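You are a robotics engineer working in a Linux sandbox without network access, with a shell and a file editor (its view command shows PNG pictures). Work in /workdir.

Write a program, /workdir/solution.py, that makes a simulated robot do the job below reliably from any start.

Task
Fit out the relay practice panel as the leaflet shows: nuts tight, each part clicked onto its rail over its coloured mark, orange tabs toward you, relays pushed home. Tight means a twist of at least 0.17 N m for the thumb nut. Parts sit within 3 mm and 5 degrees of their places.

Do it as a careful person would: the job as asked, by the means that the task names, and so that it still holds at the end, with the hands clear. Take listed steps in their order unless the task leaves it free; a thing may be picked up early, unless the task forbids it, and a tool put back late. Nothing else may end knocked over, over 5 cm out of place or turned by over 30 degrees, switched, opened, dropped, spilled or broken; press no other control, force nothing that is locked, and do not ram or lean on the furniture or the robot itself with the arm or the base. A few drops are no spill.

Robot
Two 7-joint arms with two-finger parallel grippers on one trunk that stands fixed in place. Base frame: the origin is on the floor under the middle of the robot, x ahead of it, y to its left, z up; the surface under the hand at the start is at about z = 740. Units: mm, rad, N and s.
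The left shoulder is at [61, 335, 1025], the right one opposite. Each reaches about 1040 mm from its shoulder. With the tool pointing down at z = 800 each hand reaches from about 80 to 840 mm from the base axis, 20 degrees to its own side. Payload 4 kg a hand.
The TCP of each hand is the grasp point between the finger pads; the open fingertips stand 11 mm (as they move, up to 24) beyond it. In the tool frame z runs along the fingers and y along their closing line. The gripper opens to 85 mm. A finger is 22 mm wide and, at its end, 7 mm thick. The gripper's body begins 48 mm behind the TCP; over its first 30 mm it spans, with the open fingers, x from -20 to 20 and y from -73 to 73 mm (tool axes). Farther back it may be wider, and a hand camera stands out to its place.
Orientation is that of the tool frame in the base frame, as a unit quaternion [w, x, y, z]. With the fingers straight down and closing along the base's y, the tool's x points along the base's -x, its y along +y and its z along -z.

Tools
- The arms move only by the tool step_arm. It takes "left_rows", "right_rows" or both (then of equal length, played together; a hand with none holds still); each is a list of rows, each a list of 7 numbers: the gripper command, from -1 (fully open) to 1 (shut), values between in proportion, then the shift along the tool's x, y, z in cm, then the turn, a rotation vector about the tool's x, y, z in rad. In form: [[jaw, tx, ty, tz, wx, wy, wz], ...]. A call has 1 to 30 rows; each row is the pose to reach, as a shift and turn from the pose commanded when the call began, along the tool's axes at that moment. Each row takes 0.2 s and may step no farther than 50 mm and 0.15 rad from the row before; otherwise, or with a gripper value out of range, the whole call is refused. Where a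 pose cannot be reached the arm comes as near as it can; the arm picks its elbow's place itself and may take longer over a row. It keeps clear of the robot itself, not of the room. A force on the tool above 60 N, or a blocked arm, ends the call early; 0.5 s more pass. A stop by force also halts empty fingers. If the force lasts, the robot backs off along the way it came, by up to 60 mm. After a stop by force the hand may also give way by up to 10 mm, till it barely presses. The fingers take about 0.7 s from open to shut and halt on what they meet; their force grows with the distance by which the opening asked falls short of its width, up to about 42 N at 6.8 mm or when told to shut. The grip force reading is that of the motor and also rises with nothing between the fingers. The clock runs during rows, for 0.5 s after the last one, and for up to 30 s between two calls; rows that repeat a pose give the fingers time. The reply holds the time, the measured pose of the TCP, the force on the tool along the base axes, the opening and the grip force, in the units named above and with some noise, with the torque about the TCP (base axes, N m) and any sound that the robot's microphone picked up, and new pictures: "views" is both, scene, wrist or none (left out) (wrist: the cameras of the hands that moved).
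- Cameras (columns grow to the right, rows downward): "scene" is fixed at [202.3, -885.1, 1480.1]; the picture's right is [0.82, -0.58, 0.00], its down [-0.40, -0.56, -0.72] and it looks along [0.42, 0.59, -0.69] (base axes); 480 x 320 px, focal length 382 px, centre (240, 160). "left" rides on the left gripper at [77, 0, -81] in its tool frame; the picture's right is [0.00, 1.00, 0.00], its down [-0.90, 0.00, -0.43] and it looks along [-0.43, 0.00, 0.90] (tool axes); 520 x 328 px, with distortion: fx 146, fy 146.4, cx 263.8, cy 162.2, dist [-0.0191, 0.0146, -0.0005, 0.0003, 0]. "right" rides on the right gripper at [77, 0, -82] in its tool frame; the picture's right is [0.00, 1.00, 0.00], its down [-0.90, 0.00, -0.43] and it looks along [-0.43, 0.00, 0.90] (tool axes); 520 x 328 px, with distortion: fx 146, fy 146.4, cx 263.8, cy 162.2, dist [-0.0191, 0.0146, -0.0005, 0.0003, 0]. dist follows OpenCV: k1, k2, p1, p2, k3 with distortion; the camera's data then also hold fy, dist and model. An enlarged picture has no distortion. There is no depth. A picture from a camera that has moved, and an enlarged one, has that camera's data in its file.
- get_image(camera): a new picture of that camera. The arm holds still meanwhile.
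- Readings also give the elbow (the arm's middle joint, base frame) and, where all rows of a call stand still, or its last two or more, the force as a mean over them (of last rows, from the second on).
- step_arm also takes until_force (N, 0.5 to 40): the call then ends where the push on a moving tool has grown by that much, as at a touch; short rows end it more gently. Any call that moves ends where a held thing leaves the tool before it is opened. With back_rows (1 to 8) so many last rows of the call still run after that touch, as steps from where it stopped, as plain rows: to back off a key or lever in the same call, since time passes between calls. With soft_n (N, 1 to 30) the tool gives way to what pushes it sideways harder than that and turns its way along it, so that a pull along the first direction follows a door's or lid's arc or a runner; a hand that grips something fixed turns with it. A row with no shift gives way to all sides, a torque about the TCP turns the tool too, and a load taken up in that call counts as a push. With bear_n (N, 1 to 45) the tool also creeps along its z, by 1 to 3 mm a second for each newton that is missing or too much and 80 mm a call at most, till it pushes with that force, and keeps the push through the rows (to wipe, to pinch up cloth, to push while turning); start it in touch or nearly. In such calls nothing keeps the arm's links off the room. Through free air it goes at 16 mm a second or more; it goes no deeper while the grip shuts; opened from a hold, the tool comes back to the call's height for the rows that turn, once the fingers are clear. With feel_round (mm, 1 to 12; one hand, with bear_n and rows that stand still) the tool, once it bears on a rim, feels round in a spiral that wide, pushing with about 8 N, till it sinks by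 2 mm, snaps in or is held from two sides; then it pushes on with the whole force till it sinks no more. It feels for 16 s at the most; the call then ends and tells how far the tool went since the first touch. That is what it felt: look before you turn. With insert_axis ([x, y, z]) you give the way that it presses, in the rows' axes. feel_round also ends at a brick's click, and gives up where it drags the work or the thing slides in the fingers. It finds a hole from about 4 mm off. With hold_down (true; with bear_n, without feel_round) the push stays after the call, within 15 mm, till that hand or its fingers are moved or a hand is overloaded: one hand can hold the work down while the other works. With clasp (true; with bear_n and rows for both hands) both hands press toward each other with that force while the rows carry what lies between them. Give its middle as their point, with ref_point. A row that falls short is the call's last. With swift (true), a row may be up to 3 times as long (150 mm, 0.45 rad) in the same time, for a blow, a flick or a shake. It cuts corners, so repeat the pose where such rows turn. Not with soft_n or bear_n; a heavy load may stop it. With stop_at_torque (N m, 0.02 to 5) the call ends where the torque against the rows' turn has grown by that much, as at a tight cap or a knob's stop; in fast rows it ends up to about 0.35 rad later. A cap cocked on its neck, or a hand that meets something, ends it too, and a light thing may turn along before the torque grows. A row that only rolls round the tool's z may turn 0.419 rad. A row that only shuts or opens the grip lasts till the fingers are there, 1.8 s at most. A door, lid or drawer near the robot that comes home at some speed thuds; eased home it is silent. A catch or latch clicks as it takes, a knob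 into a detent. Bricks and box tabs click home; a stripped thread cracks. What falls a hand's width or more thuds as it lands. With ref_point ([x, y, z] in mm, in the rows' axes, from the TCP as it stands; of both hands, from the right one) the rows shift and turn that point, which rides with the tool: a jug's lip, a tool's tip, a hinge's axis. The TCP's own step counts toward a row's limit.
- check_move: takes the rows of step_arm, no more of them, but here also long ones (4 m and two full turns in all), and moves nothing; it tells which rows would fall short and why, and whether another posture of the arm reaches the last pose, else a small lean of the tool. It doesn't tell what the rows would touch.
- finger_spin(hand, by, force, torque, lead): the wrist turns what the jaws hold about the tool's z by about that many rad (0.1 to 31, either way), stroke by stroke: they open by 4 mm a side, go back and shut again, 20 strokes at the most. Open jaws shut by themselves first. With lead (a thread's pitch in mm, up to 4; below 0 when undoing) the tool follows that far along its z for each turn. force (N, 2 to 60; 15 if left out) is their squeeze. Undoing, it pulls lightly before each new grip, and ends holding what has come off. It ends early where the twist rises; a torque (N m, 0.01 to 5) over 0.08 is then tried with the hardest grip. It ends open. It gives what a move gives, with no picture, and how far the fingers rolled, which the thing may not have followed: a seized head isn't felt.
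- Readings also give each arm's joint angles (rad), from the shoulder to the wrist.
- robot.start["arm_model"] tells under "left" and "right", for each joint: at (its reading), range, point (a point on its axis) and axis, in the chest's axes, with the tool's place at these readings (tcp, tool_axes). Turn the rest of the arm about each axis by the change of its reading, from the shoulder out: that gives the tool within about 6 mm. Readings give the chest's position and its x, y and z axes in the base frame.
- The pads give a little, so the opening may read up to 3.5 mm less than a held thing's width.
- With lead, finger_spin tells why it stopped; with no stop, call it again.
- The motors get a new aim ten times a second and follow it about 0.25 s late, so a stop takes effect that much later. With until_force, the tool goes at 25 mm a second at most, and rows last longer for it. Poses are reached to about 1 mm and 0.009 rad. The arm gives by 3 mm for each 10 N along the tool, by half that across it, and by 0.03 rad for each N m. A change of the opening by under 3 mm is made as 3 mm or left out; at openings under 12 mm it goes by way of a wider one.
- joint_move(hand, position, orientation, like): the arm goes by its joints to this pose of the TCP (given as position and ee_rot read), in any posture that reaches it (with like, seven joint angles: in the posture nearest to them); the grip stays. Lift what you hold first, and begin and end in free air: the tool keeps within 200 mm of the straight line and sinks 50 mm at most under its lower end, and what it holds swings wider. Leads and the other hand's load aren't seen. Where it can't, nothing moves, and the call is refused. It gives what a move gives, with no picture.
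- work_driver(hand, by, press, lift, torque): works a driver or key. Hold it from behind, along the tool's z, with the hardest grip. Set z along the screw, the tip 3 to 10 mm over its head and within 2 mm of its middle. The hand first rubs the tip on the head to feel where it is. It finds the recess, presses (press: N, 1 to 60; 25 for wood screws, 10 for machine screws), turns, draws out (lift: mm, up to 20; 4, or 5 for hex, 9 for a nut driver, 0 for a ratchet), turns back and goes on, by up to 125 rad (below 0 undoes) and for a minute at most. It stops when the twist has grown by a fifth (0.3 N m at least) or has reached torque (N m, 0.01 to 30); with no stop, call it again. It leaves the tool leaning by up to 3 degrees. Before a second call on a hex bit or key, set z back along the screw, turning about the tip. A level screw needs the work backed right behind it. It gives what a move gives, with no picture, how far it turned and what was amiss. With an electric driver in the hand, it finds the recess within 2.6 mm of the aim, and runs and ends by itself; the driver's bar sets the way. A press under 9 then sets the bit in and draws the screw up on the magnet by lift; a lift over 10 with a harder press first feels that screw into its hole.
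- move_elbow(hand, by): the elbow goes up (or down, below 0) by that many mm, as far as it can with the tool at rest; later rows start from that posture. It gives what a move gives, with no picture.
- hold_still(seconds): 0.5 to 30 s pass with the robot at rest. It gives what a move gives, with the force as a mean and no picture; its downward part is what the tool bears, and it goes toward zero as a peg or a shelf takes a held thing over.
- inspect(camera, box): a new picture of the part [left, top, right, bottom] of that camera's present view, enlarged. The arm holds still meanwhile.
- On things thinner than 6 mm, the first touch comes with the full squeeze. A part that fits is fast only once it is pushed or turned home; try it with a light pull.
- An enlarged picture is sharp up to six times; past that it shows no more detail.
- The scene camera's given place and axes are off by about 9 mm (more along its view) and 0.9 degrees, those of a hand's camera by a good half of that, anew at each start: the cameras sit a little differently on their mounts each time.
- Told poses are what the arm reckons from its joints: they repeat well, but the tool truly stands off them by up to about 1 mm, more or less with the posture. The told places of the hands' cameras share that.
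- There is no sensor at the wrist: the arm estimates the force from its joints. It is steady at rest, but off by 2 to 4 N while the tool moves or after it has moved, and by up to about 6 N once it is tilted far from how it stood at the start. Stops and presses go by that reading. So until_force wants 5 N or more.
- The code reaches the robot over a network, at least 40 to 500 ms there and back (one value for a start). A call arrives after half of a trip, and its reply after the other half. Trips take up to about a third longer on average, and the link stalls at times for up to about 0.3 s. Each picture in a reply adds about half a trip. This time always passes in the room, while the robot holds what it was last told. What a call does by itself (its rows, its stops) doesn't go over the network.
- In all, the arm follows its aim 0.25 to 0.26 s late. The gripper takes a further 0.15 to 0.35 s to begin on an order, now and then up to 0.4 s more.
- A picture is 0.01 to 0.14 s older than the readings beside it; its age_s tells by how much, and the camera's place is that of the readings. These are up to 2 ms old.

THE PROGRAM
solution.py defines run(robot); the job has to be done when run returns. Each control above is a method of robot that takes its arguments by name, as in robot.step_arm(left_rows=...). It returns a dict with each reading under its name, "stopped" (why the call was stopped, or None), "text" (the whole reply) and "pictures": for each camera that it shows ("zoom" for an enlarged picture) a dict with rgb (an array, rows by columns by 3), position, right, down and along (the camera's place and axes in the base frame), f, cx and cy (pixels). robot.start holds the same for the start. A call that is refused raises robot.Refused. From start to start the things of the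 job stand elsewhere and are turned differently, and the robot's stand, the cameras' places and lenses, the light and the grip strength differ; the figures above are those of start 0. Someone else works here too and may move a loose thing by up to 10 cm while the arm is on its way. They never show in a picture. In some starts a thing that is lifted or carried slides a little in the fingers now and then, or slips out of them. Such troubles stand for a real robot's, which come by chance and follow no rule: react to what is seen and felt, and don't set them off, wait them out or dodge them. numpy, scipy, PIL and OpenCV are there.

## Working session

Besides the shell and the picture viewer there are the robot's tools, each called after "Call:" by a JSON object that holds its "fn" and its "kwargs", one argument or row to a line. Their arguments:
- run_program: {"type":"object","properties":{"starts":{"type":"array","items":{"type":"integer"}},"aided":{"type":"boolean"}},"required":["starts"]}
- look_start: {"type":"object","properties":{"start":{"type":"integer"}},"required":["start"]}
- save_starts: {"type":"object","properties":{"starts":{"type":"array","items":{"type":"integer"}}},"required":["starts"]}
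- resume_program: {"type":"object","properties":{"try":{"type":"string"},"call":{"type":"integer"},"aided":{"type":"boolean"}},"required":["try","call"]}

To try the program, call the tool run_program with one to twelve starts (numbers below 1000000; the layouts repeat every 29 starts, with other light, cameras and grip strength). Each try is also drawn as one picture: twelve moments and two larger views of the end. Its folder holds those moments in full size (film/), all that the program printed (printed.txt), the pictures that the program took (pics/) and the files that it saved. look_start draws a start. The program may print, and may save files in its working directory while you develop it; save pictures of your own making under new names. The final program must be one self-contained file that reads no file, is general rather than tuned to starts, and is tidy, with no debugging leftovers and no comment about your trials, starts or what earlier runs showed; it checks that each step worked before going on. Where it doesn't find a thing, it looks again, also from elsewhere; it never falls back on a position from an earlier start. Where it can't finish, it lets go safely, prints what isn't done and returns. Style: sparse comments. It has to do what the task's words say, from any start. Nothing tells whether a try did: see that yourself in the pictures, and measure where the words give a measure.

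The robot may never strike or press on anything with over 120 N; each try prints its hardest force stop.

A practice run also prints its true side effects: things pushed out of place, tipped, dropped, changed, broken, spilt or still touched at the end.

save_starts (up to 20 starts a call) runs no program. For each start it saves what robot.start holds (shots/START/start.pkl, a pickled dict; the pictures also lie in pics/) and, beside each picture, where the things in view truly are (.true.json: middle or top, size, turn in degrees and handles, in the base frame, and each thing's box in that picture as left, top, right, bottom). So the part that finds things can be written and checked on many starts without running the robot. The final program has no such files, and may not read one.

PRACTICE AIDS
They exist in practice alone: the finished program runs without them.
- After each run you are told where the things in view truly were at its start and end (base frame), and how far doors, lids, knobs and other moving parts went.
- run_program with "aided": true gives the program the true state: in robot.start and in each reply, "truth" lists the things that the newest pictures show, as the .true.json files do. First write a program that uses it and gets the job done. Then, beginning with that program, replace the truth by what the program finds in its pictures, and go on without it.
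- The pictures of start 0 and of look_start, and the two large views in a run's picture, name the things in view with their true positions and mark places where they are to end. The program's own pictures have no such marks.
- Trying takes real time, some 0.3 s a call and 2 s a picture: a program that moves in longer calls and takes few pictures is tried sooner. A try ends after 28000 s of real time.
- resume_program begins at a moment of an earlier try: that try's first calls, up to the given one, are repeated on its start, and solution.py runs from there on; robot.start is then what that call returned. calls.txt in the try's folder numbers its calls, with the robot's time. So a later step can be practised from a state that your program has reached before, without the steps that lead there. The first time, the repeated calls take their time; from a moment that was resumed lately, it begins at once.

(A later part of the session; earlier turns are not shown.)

```bash
cd /workdir; cat src/d_arm.py src/e_survey.py
```

```text
# ---------------------------------------------------------------- arms

DOWN = turn(y=PI)
OPEN = 85.0


def floats(values):
    return [float(v) for v in values]


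class Chain:
    """Kinematics of one arm."""

    def __init__(self, start, name):
        model = start["arm_model"][name]
        chest = pose(start["chest position"], np.array(start["chest axes"]).T)
        self.zero = np.array(model["at"])
        self.low, self.high = np.array(model["range"]).T
        self.points = apply(chest, model["point"])
        self.axes = unit(np.array(model["axis"]) @ chest[:3, :3].T)
        self.tool = chest @ pose(model["tcp"], np.array(model["tool_axes"]).T)
        self.shoulder = self.points[1]
        self.wrist = apply(inv(self.tool), self.points[5])
        self.shortest, self.longest = 260, np.linalg.norm(np.diff(self.points[1::2], axis=0), axis=1).sum() - 12

    def forward(self, joints):
        frame, points, axes = np.eye(4), np.zeros((7, 3)), np.zeros((7, 3))
        for i, (point, axis) in enumerate(zip(self.points, self.axes)):
            points[i], axes[i] = frame[:3, :3] @ point + frame[:3, 3], frame[:3, :3] @ axis
            frame[:3, :3] = frame[:3, :3] @ rotation(axis * (joints[i] - self.zero[i]))
            frame[:3, 3] = points[i] - frame[:3, :3] @ point
        return frame @ self.tool, points, axes

    def stretch(self, target):
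        return np.linalg.norm(apply(target, self.wrist) - self.shoulder)

    def spans(self, target):
        return self.shortest < self.stretch(target) < self.longest

    def drawn_in(self, target):
        """A tool pose, shifted just enough to lie within the arm's span."""
        stretch = self.stretch(target)
        outward = unit(apply(target, self.wrist) - self.shoulder)
        return pose(outward * (np.clip(stretch, self.shortest, self.longest) - stretch)) @ target

    def descend(self, target, joints, elbow):
        joints = np.array(joints, float)
        for _ in range(40):
            tool, points, axes = self.forward(joints)
            miss = np.r_[(target - tool)[:3, 3] / 400, rotvec(target[:3, :3] @ tool[:3, :3].T), elbow - joints[2]]
            if abs(miss).max() < 1e-3:
                return wrap(joints)
            slope = np.vstack([np.cross(axes, tool[:3, 3] - points).T / 400, axes.T, np.eye(7)[2]])
            step = np.linalg.solve(slope.T @ slope + 1e-3 * np.eye(7), slope.T @ miss)
            joints += step * min(1, 0.6 / (abs(step[:6]).max() + 1e-9))
            joints[3] = max(joints[3], 0.15)
        return None

    def solve(self, target):
        """Joint angles for a tool pose with the elbow up and room at every joint, or None."""
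        if not self.spans(target):
            return None
        for elbow in (-0.5, -0.9, -0.1, -1.3, 0.3):
            joints = self.descend(target, (0, 0.7, elbow, 1.4, 0.3, 1.1, 0), elbow)
            if joints is None:
                continue
            flipped = wrap(joints * (1, 1, 1, 1, 1, -1, 1) + (0, 0, 0, 0, PI, 0, PI))
            joints = flipped if joints[5] < 0 else joints
            room = np.minimum(joints - self.low, self.high - joints)
            if (room > (0.15, 0.15, 0.15, 0.08, 0.2, 0.08, 0.15)).all() and joints[5] > 0.25 and joints[1] < 1.45:
                return joints
        return None


class Arm:
    """One arm with its gripper and camera."""

    def __init__(self, robot, name):
        self.robot, self.name = robot, name
        self.side = 1 if name == "left" else -1
        self.chain = Chain(robot.start, name)
        self.read(robot.start)
        self.aim = self.tool
        self.asked = OPEN
        self.lens = robot.start["pictures"][name]
        self.mount = inv(self.tool) @ told_pose(self.lens)
        self.mount_error = np.eye(4)
        self.wood = np.zeros(3)
        self.home = shift(400, self.side * 450, 1030) @ turn(z=self.side * 1.5) @ DOWN
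        self.load = self.grip = None
        self.clicked = False

    @property
    def held(self):
        return self.tool @ inv(self.grip.tool)

    def bodies(self, tool):
        """The hand at a pose, with what it holds."""
        held = [(self.load.shape, tool @ inv(self.grip.tool))] if self.load else []
        return hand(max(self.gap, self.asked), tool) + held

    def reaches(self, tool):
        return self.side * tool[1, 3] > -260 and self.chain.solve(tool) is not None

    def eased(self, tool, pivot=None):
        """A tool pose, leant just enough to lie within the arm's length."""
        pivot = tool[:3, 3] if pivot is None else pivot
        axis = unit(np.cross(pivot - self.chain.shoulder, Z))
        leant = (pose(pivot, rotation(axis * lean)) @ pose(-pivot) @ tool for lean in np.arange(0, 1, 0.02))
        return next(filter(self.chain.spans, leant), tool)

    def route(self, target, joints, curve, detour):
        """Rows to a target, turning as the joints would. curve: 0 is a straight line, 1 the joints' own arc."""
        ends = ((self.joints, self.aim), (joints, target))
        errors = [offset(self.chain.forward(angles)[0], tool) for angles, tool in ends]
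        rows = [self.aim, self.aim]
        for k in np.linspace(0, 1, 241):
            turned = self.chain.forward(mix(self.joints, joints, k))[0] @ nudge(mix(*errors, k))
            place = mix(mix(self.aim, target, k), turned, curve)[:3, 3] + min(1, 5 * k, 5 - 5 * k) * np.array(detour)
            row = self.chain.drawn_in(pose(place, turned[:3, :3]))
            if (np.array(apart(rows[-2], row)) < (46, 0.14)).all():
                rows.pop()
            rows.append(row)
        return rows[1:]

    def read(self, reply):
        w, x, y, z = reply[self.name + "_ee_rot"]
        self.tool = pose(reply[self.name + "_position"], Rotation.from_quat([x, y, z, w]).as_matrix())
        self.joints = np.array(reply[self.name + "_joint angles"])
        self.force = np.array(reply[self.name + "_wrist_force"])
        self.gap = reply[self.name + "_finger_gap"]

    def call(self, control, **arguments):
        try:
            reply = getattr(self.robot, control)(**arguments)
        except self.robot.Refused as refusal:
            raise Trouble(f"{control} was refused: {refusal}") from refusal
        if self.name + "_position" in reply:
            self.read(reply)
        self.clicked |= any(sound in reply["text"] for sound in ("snap", "click"))
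        return reply

    def rest(self, seconds=0.5):
        return self.call("hold_still", seconds=seconds)

    def play(self, poses, **options):
        jaw = 1 - 2 * self.asked / OPEN
        for first in range(0, len(poses), 30):
            batch = poses[first:first + 30]
            rows = [floats([jaw, *offset(self.aim, p) / (10, 10, 10, 1, 1, 1)]) for p in batch]
            reply = self.call("step_arm", **{self.name + "_rows": rows}, **options)
            short = "out of reach" in reply["text"]
            self.aim = self.tool if reply["stopped"] or short or "bear_n" in options else batch[-1]
            if short and apart(self.tool, batch[-1])[0] > 3 and not reply["stopped"]:
                raise Trouble(f"the {self.name} arm fell short")
            if reply["stopped"]:
                break
        return reply

    def move(self, poses):
        """Plays rows that should meet nothing."""
        reply = self.play(poses)
        if reply["stopped"]:
            raise Trouble(f"the {self.name} arm stopped: {reply['stopped']}")
        return reply

    def line(self, target, speed):
        six = offset(self.aim, target)
        n = int(max(np.linalg.norm(six[:3]) / (0.2 * speed), np.linalg.norm(six[3:]) / 0.12)) + 1
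        return [self.aim @ nudge(six * (k + 1) / n) for k in range(n)]

    def glide(self, target, speed=100.0):
        return self.move(self.line(target, speed))

    def feel(self, target, force=9.0):
        """Creeps toward a pose, aiming off by as much as the arm now lags; tells whether it touched something."""
        return bool(self.play(self.line(target @ inv(self.tool) @ self.aim, 20), until_force=force)["stopped"])

    def approach(self, *targets):
        """Creeps through poses where nothing should be touched."""
        for target in targets:
            if self.feel(target) and apart(self.tool, target)[0] > 2:
                raise Trouble(f"the {self.name} hand met something")

    def rise(self, by):
        return self.move([self.eased(row) for row in self.line(shift(z=by) @ self.aim, 90)])

    def swing(self, target):
        x, y, z, w = Rotation.from_matrix(target[:3, :3]).as_quat()
        reply = self.call("joint_move", hand=self.name, position=floats(target[:3, 3]),
                          orientation=floats((w, x, y, z)), like=floats(self.chain.solve(target)))
        self.aim = self.tool if reply["stopped"] else target
        return reply

    def set_gap(self, gap):
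        self.asked = float(np.clip(gap, 0, OPEN))
        return self.play([self.aim] * 2)

    def look(self, point, radius, blockers=()):
        """An enlarged picture that shows radius mm around a point."""
        local = apply(inv(self.tool @ self.mount @ self.mount_error), point)
        depth = max(local[2], 30)
        size = np.array(self.lens["rgb"].shape[1::-1])
        high = np.clip(self.lens["f"] * radius * np.linalg.norm(local) / depth ** 2, size[1] / 12, size[1] / 2.1)
        half = size / size[1] * high
        middle = np.clip(self.lens["f"] * local[:2] / depth + (self.lens["cx"], self.lens["cy"]), half, size - half)
        reply = self.call("inspect", camera=self.name, box=floats([*(middle - half), *(middle + half)]))
        picture = reply["pictures"]["zoom"]
        told = told_pose(picture)
        self.tool = told @ inv(self.mount)
        return View(picture, told @ self.mount_error, self.tool, [*hand(self.gap, self.tool)[:2], *blockers], self.wood)

    def viewpoint(self, point, distance, yaw, lean=0.0):
        """The tool pose, leaning forward by lean, that sees a point well clear of the fingers."""
        axes = turn(z=self.side * yaw) @ turn(y=-lean) @ DOWN
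        sight = distance * np.array([0, -np.sin(0.3), np.cos(0.3)])
        return self.eased(pose(point - apply(axes @ self.mount, sight)) @ axes, np.array(point, float))


# ---------------------------------------------------------------- finding things

CELL = 2.0
MAP_CORNER = np.array([150.0, -860.0])
MAP = MAP_CORNER + CELL * np.dstack(np.mgrid[:460, :860])


def wood_tint(views):
    return np.median(np.vstack([tint(view.rgb[::6, ::6]).reshape(-1, 3) for view in views]), axis=0)


def disc(radius):
    return cv2.getStructuringElement(cv2.MORPH_ELLIPSE, (2 * int(radius / CELL) + 1,) * 2)


def footprint(items, margin=0.0):
    mask = np.zeros(MAP.shape[:2], np.uint8)
    for shape, frame in items:
        for solid in shape.solids:
            cells = (apply(frame, solid)[:, :2] - MAP_CORNER)[:, ::-1] / CELL
            cv2.fillConvexPoly(mask, cv2.convexHull(cells.round().astype(np.int32)), 1)
    return cv2.dilate(mask, disc(margin)) > 0


def depth_in(mask):
    return CELL * cv2.distanceTransform(mask.astype(np.uint8), cv2.DIST_L2, cv2.DIST_MASK_PRECISE)


def clutter_map(views, known=()):
    """For each cell of the table, the share of pictures that show no bare wood there; nan if none shows it."""
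    cells = np.dstack([MAP, np.full(MAP.shape[:2], TABLE + 6)])
    seen, odd = np.zeros((2, *MAP.shape[:2]))
    for view in views:
        hidden = cv2.dilate(sum(view.outline(*blocker) for blocker in view.blockers[:2]), np.ones((25, 25)))
        for body in known:
            hidden |= cv2.dilate(view.outline(*body), np.ones((19, 19) if body[0] is LEAFLET else (7, 7)))
        pixels = np.clip(view.project(cells), -9, 9999)
        shown = view.covers(pixels) & (sample(hidden, pixels) == 0)
        seen += shown
        odd += shown * sample(view.odd, pixels)
    return odd / np.where(seen > 0, seen, np.nan)


def largest_patch(mask):
    labels, count = ndimage.label(mask)
    if not count:
        raise Trouble("the table is not in view")
    return labels == 1 + np.bincount(labels.ravel())[1:].argmax()


def table_top(clutter):
    """The cells of the table: unlike the tiled floor it has long runs of one colour."""
    top = np.ones(clutter.shape, bool)
    for axis, kernel in ((1, (3, 101)), (0, (101, 3))):
        runs = cv2.morphologyEx((clutter < 0.3).astype(np.uint8), cv2.MORPH_OPEN, np.ones(kernel), borderValue=0)
        span = np.nonzero((largest_patch(clutter < 0.3) & (runs > 0)).any(axis))[0]
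        index = np.indices(top.shape)[1 - axis]
        top &= (index >= span[0]) & (index <= span[-1])
    return top


def find_leaflet(mask):
    """The pose of the leaflet's foot: the longest side of the largest patch that faces the robot."""
    patch = largest_patch(cv2.morphologyEx(mask.astype(np.uint8), cv2.MORPH_OPEN, disc(28)))
    hull = ConvexHull(MAP[patch])
    ends = hull.points[hull.simplices]
    outward = hull.equations[(np.linalg.norm(ends[:, 0] - ends[:, 1], axis=1) * -hull.equations[:, 0]).argmax()]
    along = np.array([outward[1], -outward[0]])
    foot = hull.points[hull.points @ outward[:2] + outward[2] > -20] @ along
    middle = along * (foot.min() + foot.max()) / 2 - outward[:2] * outward[2]
    return shift(*middle, TABLE) @ turn(z=np.arctan2(-outward[1], -outward[0]))


def best_views(views, point, radius, count=2):
    """The pictures that show the surroundings of a point most steeply."""
    rim = ring(radius, 0, n=12) + point

    def merit(view):
        return view.shows(rim).mean() + 0.3 * unit(view.camera[:3, 3] - point)[2]

    return sorted((view for view in views if view.shows(point[None])[0]), key=merit, reverse=True)[:count]


def colour_match(kind, colour, slack=1.0):
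    return np.exp(-0.5 * np.sum(((colour - kind.colour) / (slack * kind.colour_spread)) ** 2))


def likeness(kind, frame, views, known=()):
    """How well edges, colour and a bare rim bear out that this thing lies here. Glare only ever brightens."""
    colours, rims = [], []
    for view in views:
        mask = view.outline(kind.shape, frame)
        beyond = cv2.distanceTransform(1 - mask, cv2.DIST_L2, 3) / view.scale(frame[:3, 3])
        rim = (beyond > 5) & (beyond < 10)
        rims.append(0.3 if known else view.odd[rim].sum() / max(rim.sum(), 1))
        colours.append(view.colour(mask))
    darkest = min(colours, key=lambda colour: colour[2])
    return edge_score(kind.shape, frame, views) * (0.3 + 0.7 * colour_match(kind, darkest)) * (1 - 0.5 * np.mean(rims))


def likeliest(things):
    return max(filter(None, things), key=lambda thing: thing.likeness, default=None)


def identify(kinds, place, views, level=TABLE, radius=25):
    """The likeliest thing near a place, or None. The usual ways to lie are tried first."""
    best = None
    for usual in (True, False):
        fits = {}
        for kind in kinds:
            if kind.shape not in fits:
                trials = [frame for rest in (kind.rests if usual else kind.tumbles) for view in views[:2] for frame in
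                          match(kind.shape, all_headings(kind.shape, rest, place, level), view, radius)]
                trials.sort(key=lambda frame: -edge_score(kind.shape, frame, views, 1.5))
                fits[kind.shape] = [fit(kind.shape, frame, views)[0] for frame in trials[:6]]
            best = likeliest([best] + [Thing(kind, f, likeness(kind, f, views), views) for f in fits[kind.shape]])
        if best and best.likeness > 0.42:
            break
    if best and best.likeness > 0.18:
        best.orient(views)
        return best
    return None


def find_tumbled(kind, place, views, known):
    """A thing that may lie in any way at all on the known things near a place, or None."""
    shape, count = kind.shape, 150
    slants = [turn(x=np.arccos(1 - 2 * k / count)) @ turn(z=2.4 * k) for k in range(count + 1)]
    slants = [slant @ pose(-shape.middle) for slant in slants if np.ptp(apply(slant, shape.corners)[:, 2]) < 80]
    frames = [frame for slant in slants for frame in all_headings(shape, slant, place, place[2] + lowest([(shape, slant)]))]
    things = []
    for view in views[:2]:
        for frame in match(shape, frames, view, 14 + shape.radius / 4, keep=16, finest=1.7):
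            ray = unit(apply(frame, shape.middle) - view.camera[:3, 3])
            frame = max((pose(d * ray) @ frame for d in range(-20, 21, 4)), key=lambda f: edge_score(shape, f, views, 2))
            for reach in (4, 2.5):
                frame = fit(shape, frame, views, FREE, reach=reach)[0]
            if clearance(shape, frame, known) > -3 and lowest([(shape, frame)]) > TABLE - 3:
                things.append(Thing(kind, frame, likeness(kind, frame, views, known), views))
    best = likeliest(things)
    if best and best.likeness > 0.25:
        best.orient(views)
        return best
    return None


def changed_patches(before, now, level):
    """The pixels of each patch that differs between two pictures from one place, the most striking first."""
    pixels = np.dstack(np.indices(now.rgb.shape[:2])[::-1])
    earlier = before.project(now.ground(pixels, level))
    old, new = (cv2.GaussianBlur(tint(rgb), (0, 0), 1) for rgb in (sample(before.rgb, earlier), now.rgb))
    old += np.median(new - old, axis=(0, 1))
    beyond = new - np.clip(new, cv2.erode(old, None), cv2.dilate(old, None))
    change = np.linalg.norm(beyond * (2, 2, 1), axis=2) * cv2.erode(np.uint8(before.covers(earlier)), np.ones((7, 7)))
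    labels, count = ndimage.label(cv2.GaussianBlur(np.minimum(change, 0.25), (0, 0), 2.5) > 0.08)
    patches = [labels == k + 1 for k in range(count)]
    return [pixels[patch] for patch in sorted(patches, key=lambda patch: -change[patch].sum()) if patch.sum() > 150]


def locate_patch(pixels, view, others):
    """Where a patch of one picture is, from the level at which the other pictures agree with it."""
    def disagreement(points):
        return sum(abs(tint(sample(other.rgb, other.project(points))) - tints).mean(0) @ (2, 2, 1) for other in others)

    pixels = pixels[::1 + len(pixels) // 2000]
    tints = tint(sample(view.rgb, pixels))
    return min((view.ground(pixels, z) for z in TABLE + np.arange(6, 110, 3)), key=disagreement).mean(0)


def kinds_by_colour(kinds, body, views):
    colours = [view.colour(view.outline(*body)) for view in views]
    return [kind for kind in kinds if max(colour_match(kind, colour, 2) for colour in colours) > 0.3]


def find_bars(choices, count, mask, views):
    """Up to count long things in a mask. choices: their kinds, each with the level that it may lie on."""
    steps = CELL * np.dstack(np.mgrid[-56:57, -56:57])
    bars = [(abs(steps @ rotation(a * Z)[:2, :2]) < (110, 13)).all(2) for a in np.arange(0, PI, PI / 24)]
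    found, tried = [], np.zeros(mask.shape, bool)
    for _ in range(count + 6):
        rest = (mask & ~footprint([thing.body for thing in found], 17)).astype(np.float32)
        cover = functools.reduce(np.maximum, (cv2.filter2D(rest, -1, bar / bar.sum()) for bar in bars))
        cover = cv2.GaussianBlur(cover, (0, 0), 2) * ~tried
        if len(found) == count or cover.max() < 0.4:
            break
        place = np.r_[MAP[np.unravel_index(cover.argmax(), cover.shape)], TABLE + REST_TOP]
        tried |= np.linalg.norm(MAP - place[:2], axis=2) < 20
        near = best_views(views, place, 120, 3)
        thing = near and likeliest(identify([kind], place, near, level, 45) for kind, level in choices)
        if thing and edge_score(*thing.body, near) > 0.27 and room([thing.body], [t.body for t in found]) > 0:
            thing.frame = best_of(fit(thing.shape, thing.frame @ shift(y=y), near) for y in (0, -4, 4, -9, 9))[0]
            found.append(thing)
    return found


def next_patch(mask):
    """The middle of the leftmost patch that could be a part, as a round body; or None."""
    depth = depth_in(mask)
    peaks = (depth >= 6) & (depth == cv2.dilate(depth, np.ones((25, 25))))
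    if not peaks.any():
        return None
    best = MAP[peaks][:, 1].argmax()
    return Shape([cylinder(min(depth[peaks][best], 30), -10, 10)], pitch=8), shift(*MAP[peaks][best], TABLE + 10)


def is_gone(thing, views):
    """Whether the pictures show that a thing no longer lies as it did."""
    views = [view for view in best_views(views, thing.middle, thing.shape.radius)
             if view.shows(apply(thing.frame, thing.shape.skin)).mean() > 0.7]
    if not views or (here := fit(*thing.body, views, reach=2)[1]) > 0.5:
        return False
    trials = match(thing.shape, all_headings(*thing.body, thing.middle, lowest([thing.body])), views[0], 22)
    return here < 0.18 or max(fit(thing.shape, frame, views)[1] for frame in trials) > 1.25 * here + 0.05
```

```bash
cd /workdir; cat src/f_bench.py src/g_plan.py
```

```text
# ---------------------------------------------------------------- the bench: looking and getting about

DETOURS = [(-back, 0, rise) for rise, back in ((0, 0), (40, 0), (40, 50), (90, 0), (70, 110), (160, 40), (120, 190))]


class Bench:
    """The arms, and what is known of the table."""

    def __init__(self, robot):
        self.arms = [Arm(robot, "left"), Arm(robot, "right")]
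        self.plate = self.top = None
        self.plate_lost = False
        self.sweep_lines = itertools.cycle((560, 490, 620))
        self.fixtures, self.loose = [], []
        self.fitted = []  # poses in the plate's frame
        self.records = {}

    def other(self, arm):
        return self.arms[arm is self.arms[0]]

    def panel(self, without=None):
        if self.plate is None:
            return []
        bodies = [(PLATE, np.eye(4))] + [(STUD, shift(*stud)) for stud in STUDS]
        bodies += [thing.body for thing in self.fitted if thing is not without]
        return [(shape, self.plate @ frame) for shape, frame in bodies]

    def obstacles(self, without=None):
        return self.fixtures + self.panel(without) + [thing.body for thing in self.loose if thing is not without]

    def missing(self):
        known = self.loose + self.fitted + [arm.load for arm in self.arms if arm.load]
        return collections.Counter(step.kind for step in STEPS) - collections.Counter(thing.kind for thing in known)

    def travel(self, arm, target, alone=True):
        """Brings a hand to a pose through free air; alone: the other arm makes way first."""
        other = self.other(arm)
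        if alone:
            self.park(other)
        joints = arm.chain.solve(target)
        if joints is None:
            raise Trouble(f"the {arm.name} arm does not reach")
        obstacles = self.obstacles() + other.bodies(other.tool)
        needed = min(20, *(room(arm.bodies(end), obstacles) for end in (arm.aim, target))) - 3
        closest = min(340, *(arm.chain.stretch(end) for end in (arm.aim, target))) - 20
        for detour, curve in itertools.product(DETOURS, (0, 0.5, 1)):
            rows = arm.route(target, joints, curve, detour)
            halfway = [pose((a + b)[:3, 3] / 2, b[:3, :3]) for a, b in zip([arm.aim] + rows, rows)]
            if min(map(arm.chain.stretch, rows)) > closest and all(
                    room(bodies, obstacles) >= needed and lowest(bodies) > TABLE + 10
                    for bodies in map(arm.bodies, rows + halfway)):
                return arm.move(rows + [target])
        raise Trouble(f"no free way for the {arm.name} arm")

    def park(self, arm):
        if apart(arm.aim, arm.home)[0] > 10:
            self.travel(arm, arm.home, alone=False)
        if abs(arm.joints - arm.chain.solve(arm.home)).max() > 0.35 and not arm.load:
            with contextlib.suppress(Trouble):
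                arm.swing(arm.home)

    def is_free(self, arm, tool):
        return arm.reaches(tool) and room(arm.bodies(tool), self.obstacles()) > 20

    def free_arms(self, place):
        """The empty hands, the one on the side of a place first."""
        return sorted((arm for arm in self.arms if not arm.load), key=lambda arm: -arm.side * place[1])

    def look_from_two_sides(self, place, radius, distance=240):
        for arm, yaw in itertools.product(self.free_arms(place), (0.5, 1.3, -0.3, 2.1, 2.9)):
            tools = [arm.eased(arm.viewpoint(place, distance, yaw) @ shift(y=y), place) for y in (-75, 75)]
            if all(self.is_free(arm, tool) for tool in tools):
                views = []
                for tool in sorted(tools, key=lambda tool: apart(arm.aim, tool)[0]):
                    self.travel(arm, tool)
                    views.append(arm.look(place, radius))
                return views
        return []

    def sweep(self):
        """Pictures of the whole table, for each arm; from another line each time."""
        views, x = {}, next(self.sweep_lines)
        for arm in self.arms:
            views[arm] = []
            for y in arm.side * np.array([590, 440, 290, 150, 40]):
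                self.travel(arm, arm.viewpoint((x, y, TABLE), 400, PI / 2, 0.15))
                views[arm] += [arm.look((ahead, y, TABLE), 120) for ahead in (390, 610, 850)]
            arm.wood = wood_tint(views[arm][1:9:3])
            for view in views[arm]:
                view.wood = arm.wood
        return views

    def calibrate(self, arm):
        """Finds how a hand's camera truly sits, from views of the plate's perforation."""
        sightings = []
        for yaw, lean in ((0.2, 0), (0.2, 0.5), (1.3, -0.45), (2.3, 0), (3.4, 0), (1.8, 0.4), (-0.4, 0.2), (0.8, 0)):
            tool = arm.viewpoint(self.plate[:3, 3], 250, yaw, lean)
            if self.is_free(arm, tool):
                self.travel(arm, tool)
                arm.rest()
                view = arm.look(self.plate[:3, 3], 105)
                if (seen := sight_plate(view, self.plate)) is not None:
                    sightings.append((view.camera, seen))
            for some in itertools.combinations(sightings, 5):
                error, plate, misfit = solve_mount(some)
                if misfit < 1.2:
                    arm.mount_error, self.plate = arm.mount_error @ error, plate
                    return error
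        raise Trouble(f"the {arm.name} camera could not be calibrated")

    def survey(self):
        for arm in sorted(self.arms, key=lambda arm: -arm.side * arm.tool[1, 3]):
            self.park(arm)
        by_arm = self.sweep()
        views = sum(by_arm.values(), [])
        self.plate, score = search_plate(PLATE, self.arms[1].look((560, 0, TABLE), 260), [(560, 0)], 260)
        if score < 0.3:
            raise Trouble("the plate was not found")
        self.find_table(views)
        for arm in self.arms[::-1]:
            error = self.calibrate(arm)
            for view in by_arm[arm]:
                view.camera = view.camera @ error
        self.find_table(views)
        bars = find_bars([(CHANNEL_KIND, TABLE), (KINDS["rail"], TABLE + REST_TOP)], 3, self.unexplained(views), views)
        self.fixtures += [bar.body for bar in bars if bar.kind is CHANNEL_KIND]
        self.loose = [bar for bar in bars if bar.kind is not CHANNEL_KIND]
        if len(bars) != 3 or len(self.loose) != 2:
            raise Trouble("the rails were not found")
        middle = (self.loose[0].middle + self.loose[1].middle) / 2
        self.fixtures.append((RAIL_REST, shift(*middle[:2], TABLE) @ turn(z=heading(self.loose[0].frame))))
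        self.take_stock(views)
        return self.record(*self.fixtures[1])

    def find_table(self, views):
        clutter = clutter_map(views)
        self.top = table_top(clutter)
        leaflet = find_leaflet((clutter > 0.7) & (depth_in(self.top) > 3) & ~footprint(self.panel(), 15))
        self.fixtures, self.loose = [(LEAFLET, fit(LEAFLET, leaflet, views[2::3], reach=8)[0])], []

    def unexplained(self, views, share=0.7):
        known = self.obstacles()
        clutter = clutter_map(views, known)
        shown = (depth_in(self.top) > 3) & ~np.isnan(clutter) & ~footprint(known, 6)
        return ndimage.binary_fill_holes((clutter > share) & shown) & shown

    def take_stock(self, views, share=0.7):
        """Strikes off what the pictures no longer show, and looks closely at whatever is new in them."""
        self.loose = [thing for thing in self.loose if not is_gone(thing, views)]
        rail = KINDS["rail"]
        if self.missing()[rail]:
            levels = [(rail, TABLE), (rail, TABLE + REST_TOP)]
            self.loose += find_bars(levels, self.missing()[rail], self.unexplained(views, share), views)
        mask = self.unexplained(views, share)
        small = [kind for kind in KINDS.values() if kind is not rail]
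        for _ in range(40):
            patch = next_patch(mask)
            if not patch or not self.missing() and all(thing.likeness > 0.3 for thing in self.loose):
                break
            place = patch[1][:3, 3]
            close = self.look_from_two_sides(place, 62)
            thing = close and identify(kinds_by_colour(small, patch, close), place, close, radius=32)
            if close and len(self.missing()) < 3 and not (thing and thing.likeness > 0.42):
                thing = likeliest([thing, *(find_tumbled(kind, place + 8 * Z, close, self.obstacles())
                                            for kind in self.missing() if kind is not rail)])
            mask &= ~footprint([patch, thing.body] if thing else [patch], 9)
            if thing:
                self.enter(thing)
                if thing.middle[2] > TABLE + 20:
                    mask &= self.unexplained(views, share)

    def enter(self, thing):
        """Adds a thing to the stock. If that makes one too many of its kind, the least likely is something else."""
        if not self.missing()[thing.kind]:
            self.loose.append(thing)
            thing = min((t for t in self.loose if t.kind is thing.kind), key=lambda t: t.likeness)
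            self.loose.remove(thing)
            thing = identify([kind for kind in self.missing() if kind.shape is not RAIL], thing.middle, thing.views)
        if thing:
            self.loose.append(thing)

    def record(self, shape, frame):
        """Keeps a picture of a thing from above, against which whatever falls on it later will stand out."""
        options = [(arm, arm.viewpoint(frame[:3, 3], 300, yaw)) for arm in self.arms for yaw in (0, 0.8, 1.6, 2.4)]
        for arm, tool in sorted(options, key=lambda option: np.dot(apart(option[0].tool, option[1]), (1, 50))):
            if self.is_free(arm, tool):
                self.travel(arm, tool)
                self.records[shape] = arm, arm.look(frame[:3, 3], 165).carried(inv(frame))
                return True
        return False

    def rummage(self, shape, frame):
        """Looks for what is missing on a thing that was recorded."""
        if shape not in self.records or not self.missing():
            return
        arm, before = self.records[shape]
        before = before.carried(frame)
        self.travel(arm, before.tool)
        now = arm.look(frame[:3, 3], 165)
        for pixels in changed_patches(before, now, frame[2, 3])[:4]:
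            for kind in self.missing():
                views = self.look_from_two_sides(now.ground(pixels.mean(0), frame[2, 3] + 25), kind.shape.radius + 35)
                thing = views and find_tumbled(kind, locate_patch(pixels, now, views) - 7 * Z, views, self.obstacles())
                if thing:
                    self.loose.append(thing)

    def search(self, place):
        """Looks for what is missing: round a place first, then on the plate and the channel, then all over."""
        self.take_stock(self.look_from_two_sides(np.r_[place[:2], TABLE], 190, 340))
        self.rummage(PLATE, self.plate)
        self.rummage(*self.fixtures[1])
        if self.missing():
            views = sum(self.sweep().values(), [])
            self.take_stock(views)
            self.take_stock(views, 0.3)

    def find_plate(self, arm):
        """Updates the loose plate's pose from where the hand is; tells whether it has kept its place."""
        between = (self.plate[:3, 3] + np.r_[arm.tool[:2, 3], self.plate[2, 3]]) / 2
        plate = track_plate(assembly(*self.fitted), arm.look(between, 100, arm.bodies(arm.tool)[3:]), self.plate)
        if plate is None:
            self.plate_lost = True
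            raise Trouble("the plate is not where it was")
        self.plate, before = plate, self.plate
        return apart(before, plate)[0] < 5

    def search_plate(self):
        views = self.look_from_two_sides(self.plate[:3, 3], 190, 340)
        if views:
            shape, places = assembly(*self.fitted), self.plate[:3, 3] + spots((-75, 0, 75), (-75, 0, 75), [0])
            plate, score = best_of([fit(shape, self.plate, views), search_plate(shape, views[1], places, 45)])
            if score > 0.3:
                self.plate, self.plate_lost = plate, False
                return
        raise Trouble("the plate was not found")


# ---------------------------------------------------------------- planning

Hold = collections.namedtuple("Hold", "cost arm grip frame room")  # frame: the pose of the part
HAND_OVER, SET_ASIDE = 3.0, 12.0  # costs, on the scale of the grips' costs
BACK_OFF = shift(z=-60)
HANDLES = [shift(x, y, STRIP) @ grip.tool for x in (0, -106, 106) for y in (RAIL_Y, -RAIL_Y)
           for grip in KINDS["rail"].grips if grip.cost == 0 and grip.tool[2, 2] < 0]


def cheapest(holds):
    return min(filter(None, holds), key=lambda hold: hold.cost, default=None)


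@functools.lru_cache(None)
def go_together(a, b):
    """Whether two hands can have these grips on one part at once."""
    if a.tool[:3, 2] @ b.tool[:3, 2] > 0.1:
        return False
    return all(room(hand(a.width + open_a, a.tool @ shift(z=-back_a)),
                    hand(b.width + open_b, b.tool @ shift(z=-back_b))) > 2
               for open_a, back_a, open_b, back_b in ((0, 0, 0, 0), (12, 0, 14, 0), (12, 15, 0, 0), (0, 0, 14, 15)))


class Planner(Bench):
    """Chooses hands, grips and ways."""

    def __init__(self, robot):
        super().__init__(robot)
        self.setbacks = collections.Counter()

    def hold(self, arm, grip, frame, obstacles, tilt=0.85):
        """A hold on a part at a pose, if the hand gets there and has room to open."""
        tool = frame @ grip.tool
        if -tool[2, 2] < np.cos(tilt) or lowest(hand(grip.width, tool)) < TABLE + 1:
            return None
        if not arm.chain.spans(shift(z=55) @ tool) or not arm.reaches(tool):
            return None
        free = room(hand(grip.width + 9, tool) + hand(grip.width, tool)[:1], obstacles)
        free = min(free, room(hand(grip.width + 20, shift(z=40) @ tool), self.fixtures[:1]))
        stretch = arm.chain.stretch(tool)
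        cost = grip.cost + self.setbacks[arm, grip] + 0.4 * max(0, 6 - free) + 0.02 * max(0, stretch - 670)
        return Hold(cost, arm, grip, frame, free) if free > 0.7 else None

    def free_spots(self, near, radius, without=None, count=5):
        """Places on the table, well within reach, with room around them."""
        free = np.minimum(depth_in(~footprint(self.obstacles(without))), depth_in(self.top) - 45)
        merit = np.minimum(free, radius + 35) - 0.08 * np.linalg.norm(MAP - near[:2], axis=2)
        merit[(free < radius) | (abs(MAP - (500, 0)) > (190, 450)).any(2)] = -np.inf
        spots = []
        while len(spots) < count and merit.max() > -np.inf:
            spots.append(MAP[np.unravel_index(merit.argmax(), merit.shape)])
            merit[np.linalg.norm(MAP - spots[-1], axis=2) < 70] = -np.inf
        return spots

    def meeting(self, giver, given, taken, shape, spots):
        """A pose of a part in the air at which one hand can give it to the other."""
        taker = self.other(giver)
        across = unit(given.tool[:3, 2] - taken.tool[:3, 2]) * taker.side
        lined_up = pose(axes=Rotation.align_vectors([Y], [across])[0].as_matrix()) @ pose(-shape.middle)
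        turns = [turn(z=yaw) @ turn(y=roll) @ lined_up for yaw in (0, -0.5, 0.5) for roll in np.arange(16) * PI / 8]

        def ease(frame):
            a, b = (frame @ given.tool)[:3], (frame @ taken.tool)[:3]
            return (a + b)[:, 2] @ (0.3, 0, -1) + abs(a - b)[1, 2] + 0.2 * (a + b)[2, 0]

        turns, obstacles = sorted(turns, key=ease)[:-9:-1], self.obstacles(giver.load)
        for spot, turned in itertools.product(spots, turns):
            for height in (115, 190):
                frame = shift(*spot, TABLE + height) @ turned
                bodies = hand(given.width + 12, frame @ given.tool) + hand(taken.width + 14, frame @ taken.tool)
                if lowest(bodies) < TABLE + 30 or room(bodies + [(shape, frame)], obstacles) < 25:
                    continue
                if all(arm.reaches(frame @ grip.tool @ back) for back in (BACK_OFF, np.eye(4))
                       for arm, grip in ((taker, taken), (giver, given))):
                    return frame
                break
        return None

    def ways(self, step, near):
        """Gives a function that tells the next hold, with the whole cost, from a grip on a part to its seat."""
        obstacles = self.obstacles()
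        spots = self.free_spots(np.array([480, 0.5 * near[1]]), 15, count=3) + [(470, 0)]
        tilt = 0.06 if step.kind.shape is NUT else 0.56

        @functools.lru_cache(None)
        def way_on(arm, grip, hand_overs=2):
            if not hand_overs:
                return cheapest(self.hold(arm, grip, self.plate @ step.seat @ twin, obstacles, tilt)
                                for twin in step.kind.twins)
            best = way_on(arm, grip, hand_overs - 1)
            limit = best.cost if best else SET_ASIDE
            if limit < hand_overs * HAND_OVER + 0.5:
                return best
            grips = [g for g in step.kind.grips if hand_overs == 1 or g.cost < 1.5 and go_together(grip, g)]
            onward = filter(None, (way_on(self.other(arm), taken, hand_overs - 1) and
                                   (way_on(self.other(arm), taken, hand_overs - 1).cost + HAND_OVER, taken)
                                   for taken in grips))
            for cost, taken in sorted(onward, key=lambda item: item[0] + 0.1 * item[1].cost):
                if cost < limit and go_together(grip, taken):
                    frame = self.meeting(arm, grip, taken, step.kind.shape, spots)
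                    if frame is not None:
                        return Hold(cost, self.other(arm), taken, frame, 0)
            return best

        return way_on

    def picks(self, thing):
        """The holds on a part where it lies. As a last resort the fingers come askew and turn it as they shut."""
        obstacles = self.obstacles(thing)
        for grips, twists in ((thing.kind.grips, [0]), (nips(thing.shape), [0]), (nips(thing.shape), [-0.35, 0.35])):
            frames = [pose(thing.middle) @ turn(z=twist) @ pose(-thing.middle) @ thing.frame for twist in twists]
            holds = [self.hold(*choice, obstacles) for choice in itertools.product(self.arms, grips, frames)]
            if any(holds):
                return sorted(filter(None, holds), key=lambda hold: hold.cost)
        return []

    def best_pick(self, thing, way_on):
        holds = self.picks(thing)[:16]
        best = holds[0]._replace(cost=holds[0].cost + SET_ASIDE) if holds else None
        for hand_overs, hold in itertools.product(range(3), holds):
            if hold.cost + hand_overs * HAND_OVER < best.cost and (onward := way_on(hold.arm, hold.grip, hand_overs)):
                best = cheapest([best, hold._replace(cost=hold.cost + onward.cost)])
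        return best

    def lay_down(self, arm, way_on):
        """Where to put down what a hand holds, if possible so that it can go on from there."""
        kind, obstacles, best = arm.load.kind, self.obstacles(), None
        rests = [rest @ twin for rest in kind.rests + kind.tumbles for twin in HALF_TURN]
        rests = [(rest, TABLE + max(0, 2 + lowest([(kind.shape, rest)]) - lowest(hand(arm.gap, rest @ arm.grip.tool))))
                 for rest in rests if (rest @ arm.grip.tool)[2, 2] < -0.6]
        for spot in self.free_spots(np.array([460, 0.4 * arm.tool[1, 3]]), min(kind.shape.radius, 30) + 8, count=14):
            frames = [frame for rest, level in rests for frame in all_headings(kind.shape, rest, spot, level, 8)
                      if clearance(kind.shape, frame, obstacles) > 8]
            hold = cheapest(self.hold(arm, arm.grip, frame, obstacles, 0.95) for frame in frames)
            if hold:
                again = way_on and self.best_pick(Thing(kind, hold.frame), way_on)
                best = cheapest([best, hold._replace(cost=again.cost if again else SET_ASIDE)])
                if best.cost < SET_ASIDE or not way_on:
                    break
        return best

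    def slide_path(self, end_cost):
        """Poses through which the plate can slide, round what is in the way, to where end_cost is least."""
        def grid(half):
            return 4.0 * np.dstack(np.mgrid[-half:half + 1, -half:half + 1])

        def overlaps(mask, margin):
            local = sample(mask.astype(np.float32), (grid(85) + self.plate[:2, 3] - MAP_CORNER)[..., ::-1] / CELL)
            shapes = ((abs(grid(44) @ rotation(a * Z)[:2, :2]) < (125 + margin, 100 + margin)).all(2) for a in angles)
            return np.array([cv2.filter2D(local, -1, np.float32(s))[45:-45, 45:-45] for s in shapes]).round(2)

        angles = wrap(np.arange(72) * PI / 36)
        places = grid(40) + self.plate[:2, 3]
        blocked = footprint(self.fixtures + [thing.body for thing in self.loose])
        blocked |= (depth_in(~self.top) > 45) | (MAP[..., 0] < 195)
        toll = 1 + 0.2 * overlaps(blocked, 10) + 4 * overlaps(blocked, 3) + 0.004 * overlaps(~self.top, 0)
        ahead = np.float32([end_cost(places, a) for a in angles]) + overlaps(~self.top, 5) + 3 * toll
        for _ in range(160):
            beside = ndimage.minimum_filter(ahead, footprint=ndimage.generate_binary_structure(3, 1), mode="nearest")
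            beside[[0, -1]] = np.minimum(beside[[0, -1]], ahead[[-1, 0]])
            ahead = np.minimum(ahead, beside + toll)
        cells = [np.array([round(heading(self.plate) * 36 / PI), 40, 40])]
        while True:
            near = np.clip(cells[-1] + np.int_([0 * X, X, -X, Y, -Y, Z, -Z]), (-999, 0, 0), (999, 80, 80))
            best = ahead[near[:, 0] % 72, near[:, 1], near[:, 2]].argmin()
            if best == 0:
                break
            cells.append(near[best])
        cells = np.array([(heading(self.plate) * 36 / PI, 40, 40)] * 2 + cells[1:] + cells[-1:] * 2)
        return [shift(*self.plate[:2, 3] + 4 * (xy - 40), self.plate[2, 3]) @ turn(z=k * PI / 36)
                for k, xy in ((row[0], row[1:]) for row in ndimage.uniform_filter1d(cells, 3, axis=0))]

    def stroke(self, path):
        """The hand, and the grip on a rail, that take the plate farthest along a path."""
        options = []
        obstacles = self.fixtures + [thing.body for thing in self.loose]
        on_plate = [body for body in self.panel() if body[0] is not RAIL]
        for arm, handle in itertools.product(self.arms, HANDLES):
            joints = arm.chain.solve(self.plate @ handle)
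            if joints is None or room(hand(46, self.plate @ handle), on_plate) < 1.5:
                continue
            tools = []
            for frame in path:
                last, joints = joints, arm.chain.solve(frame @ handle)
                if joints is None or abs(joints - last)[6] > 1 or room(hand(46, frame @ handle), obstacles) < 5:
                    break
                tools.append(frame @ handle)
            options.append((len(tools) - abs(handle[0, 3]) / 200, arm, handle, tools))
        if not any(option[3] for option in options):
            raise Trouble("no hand can take hold of the plate")
        return max(options, key=lambda option: option[0])[1:]
```

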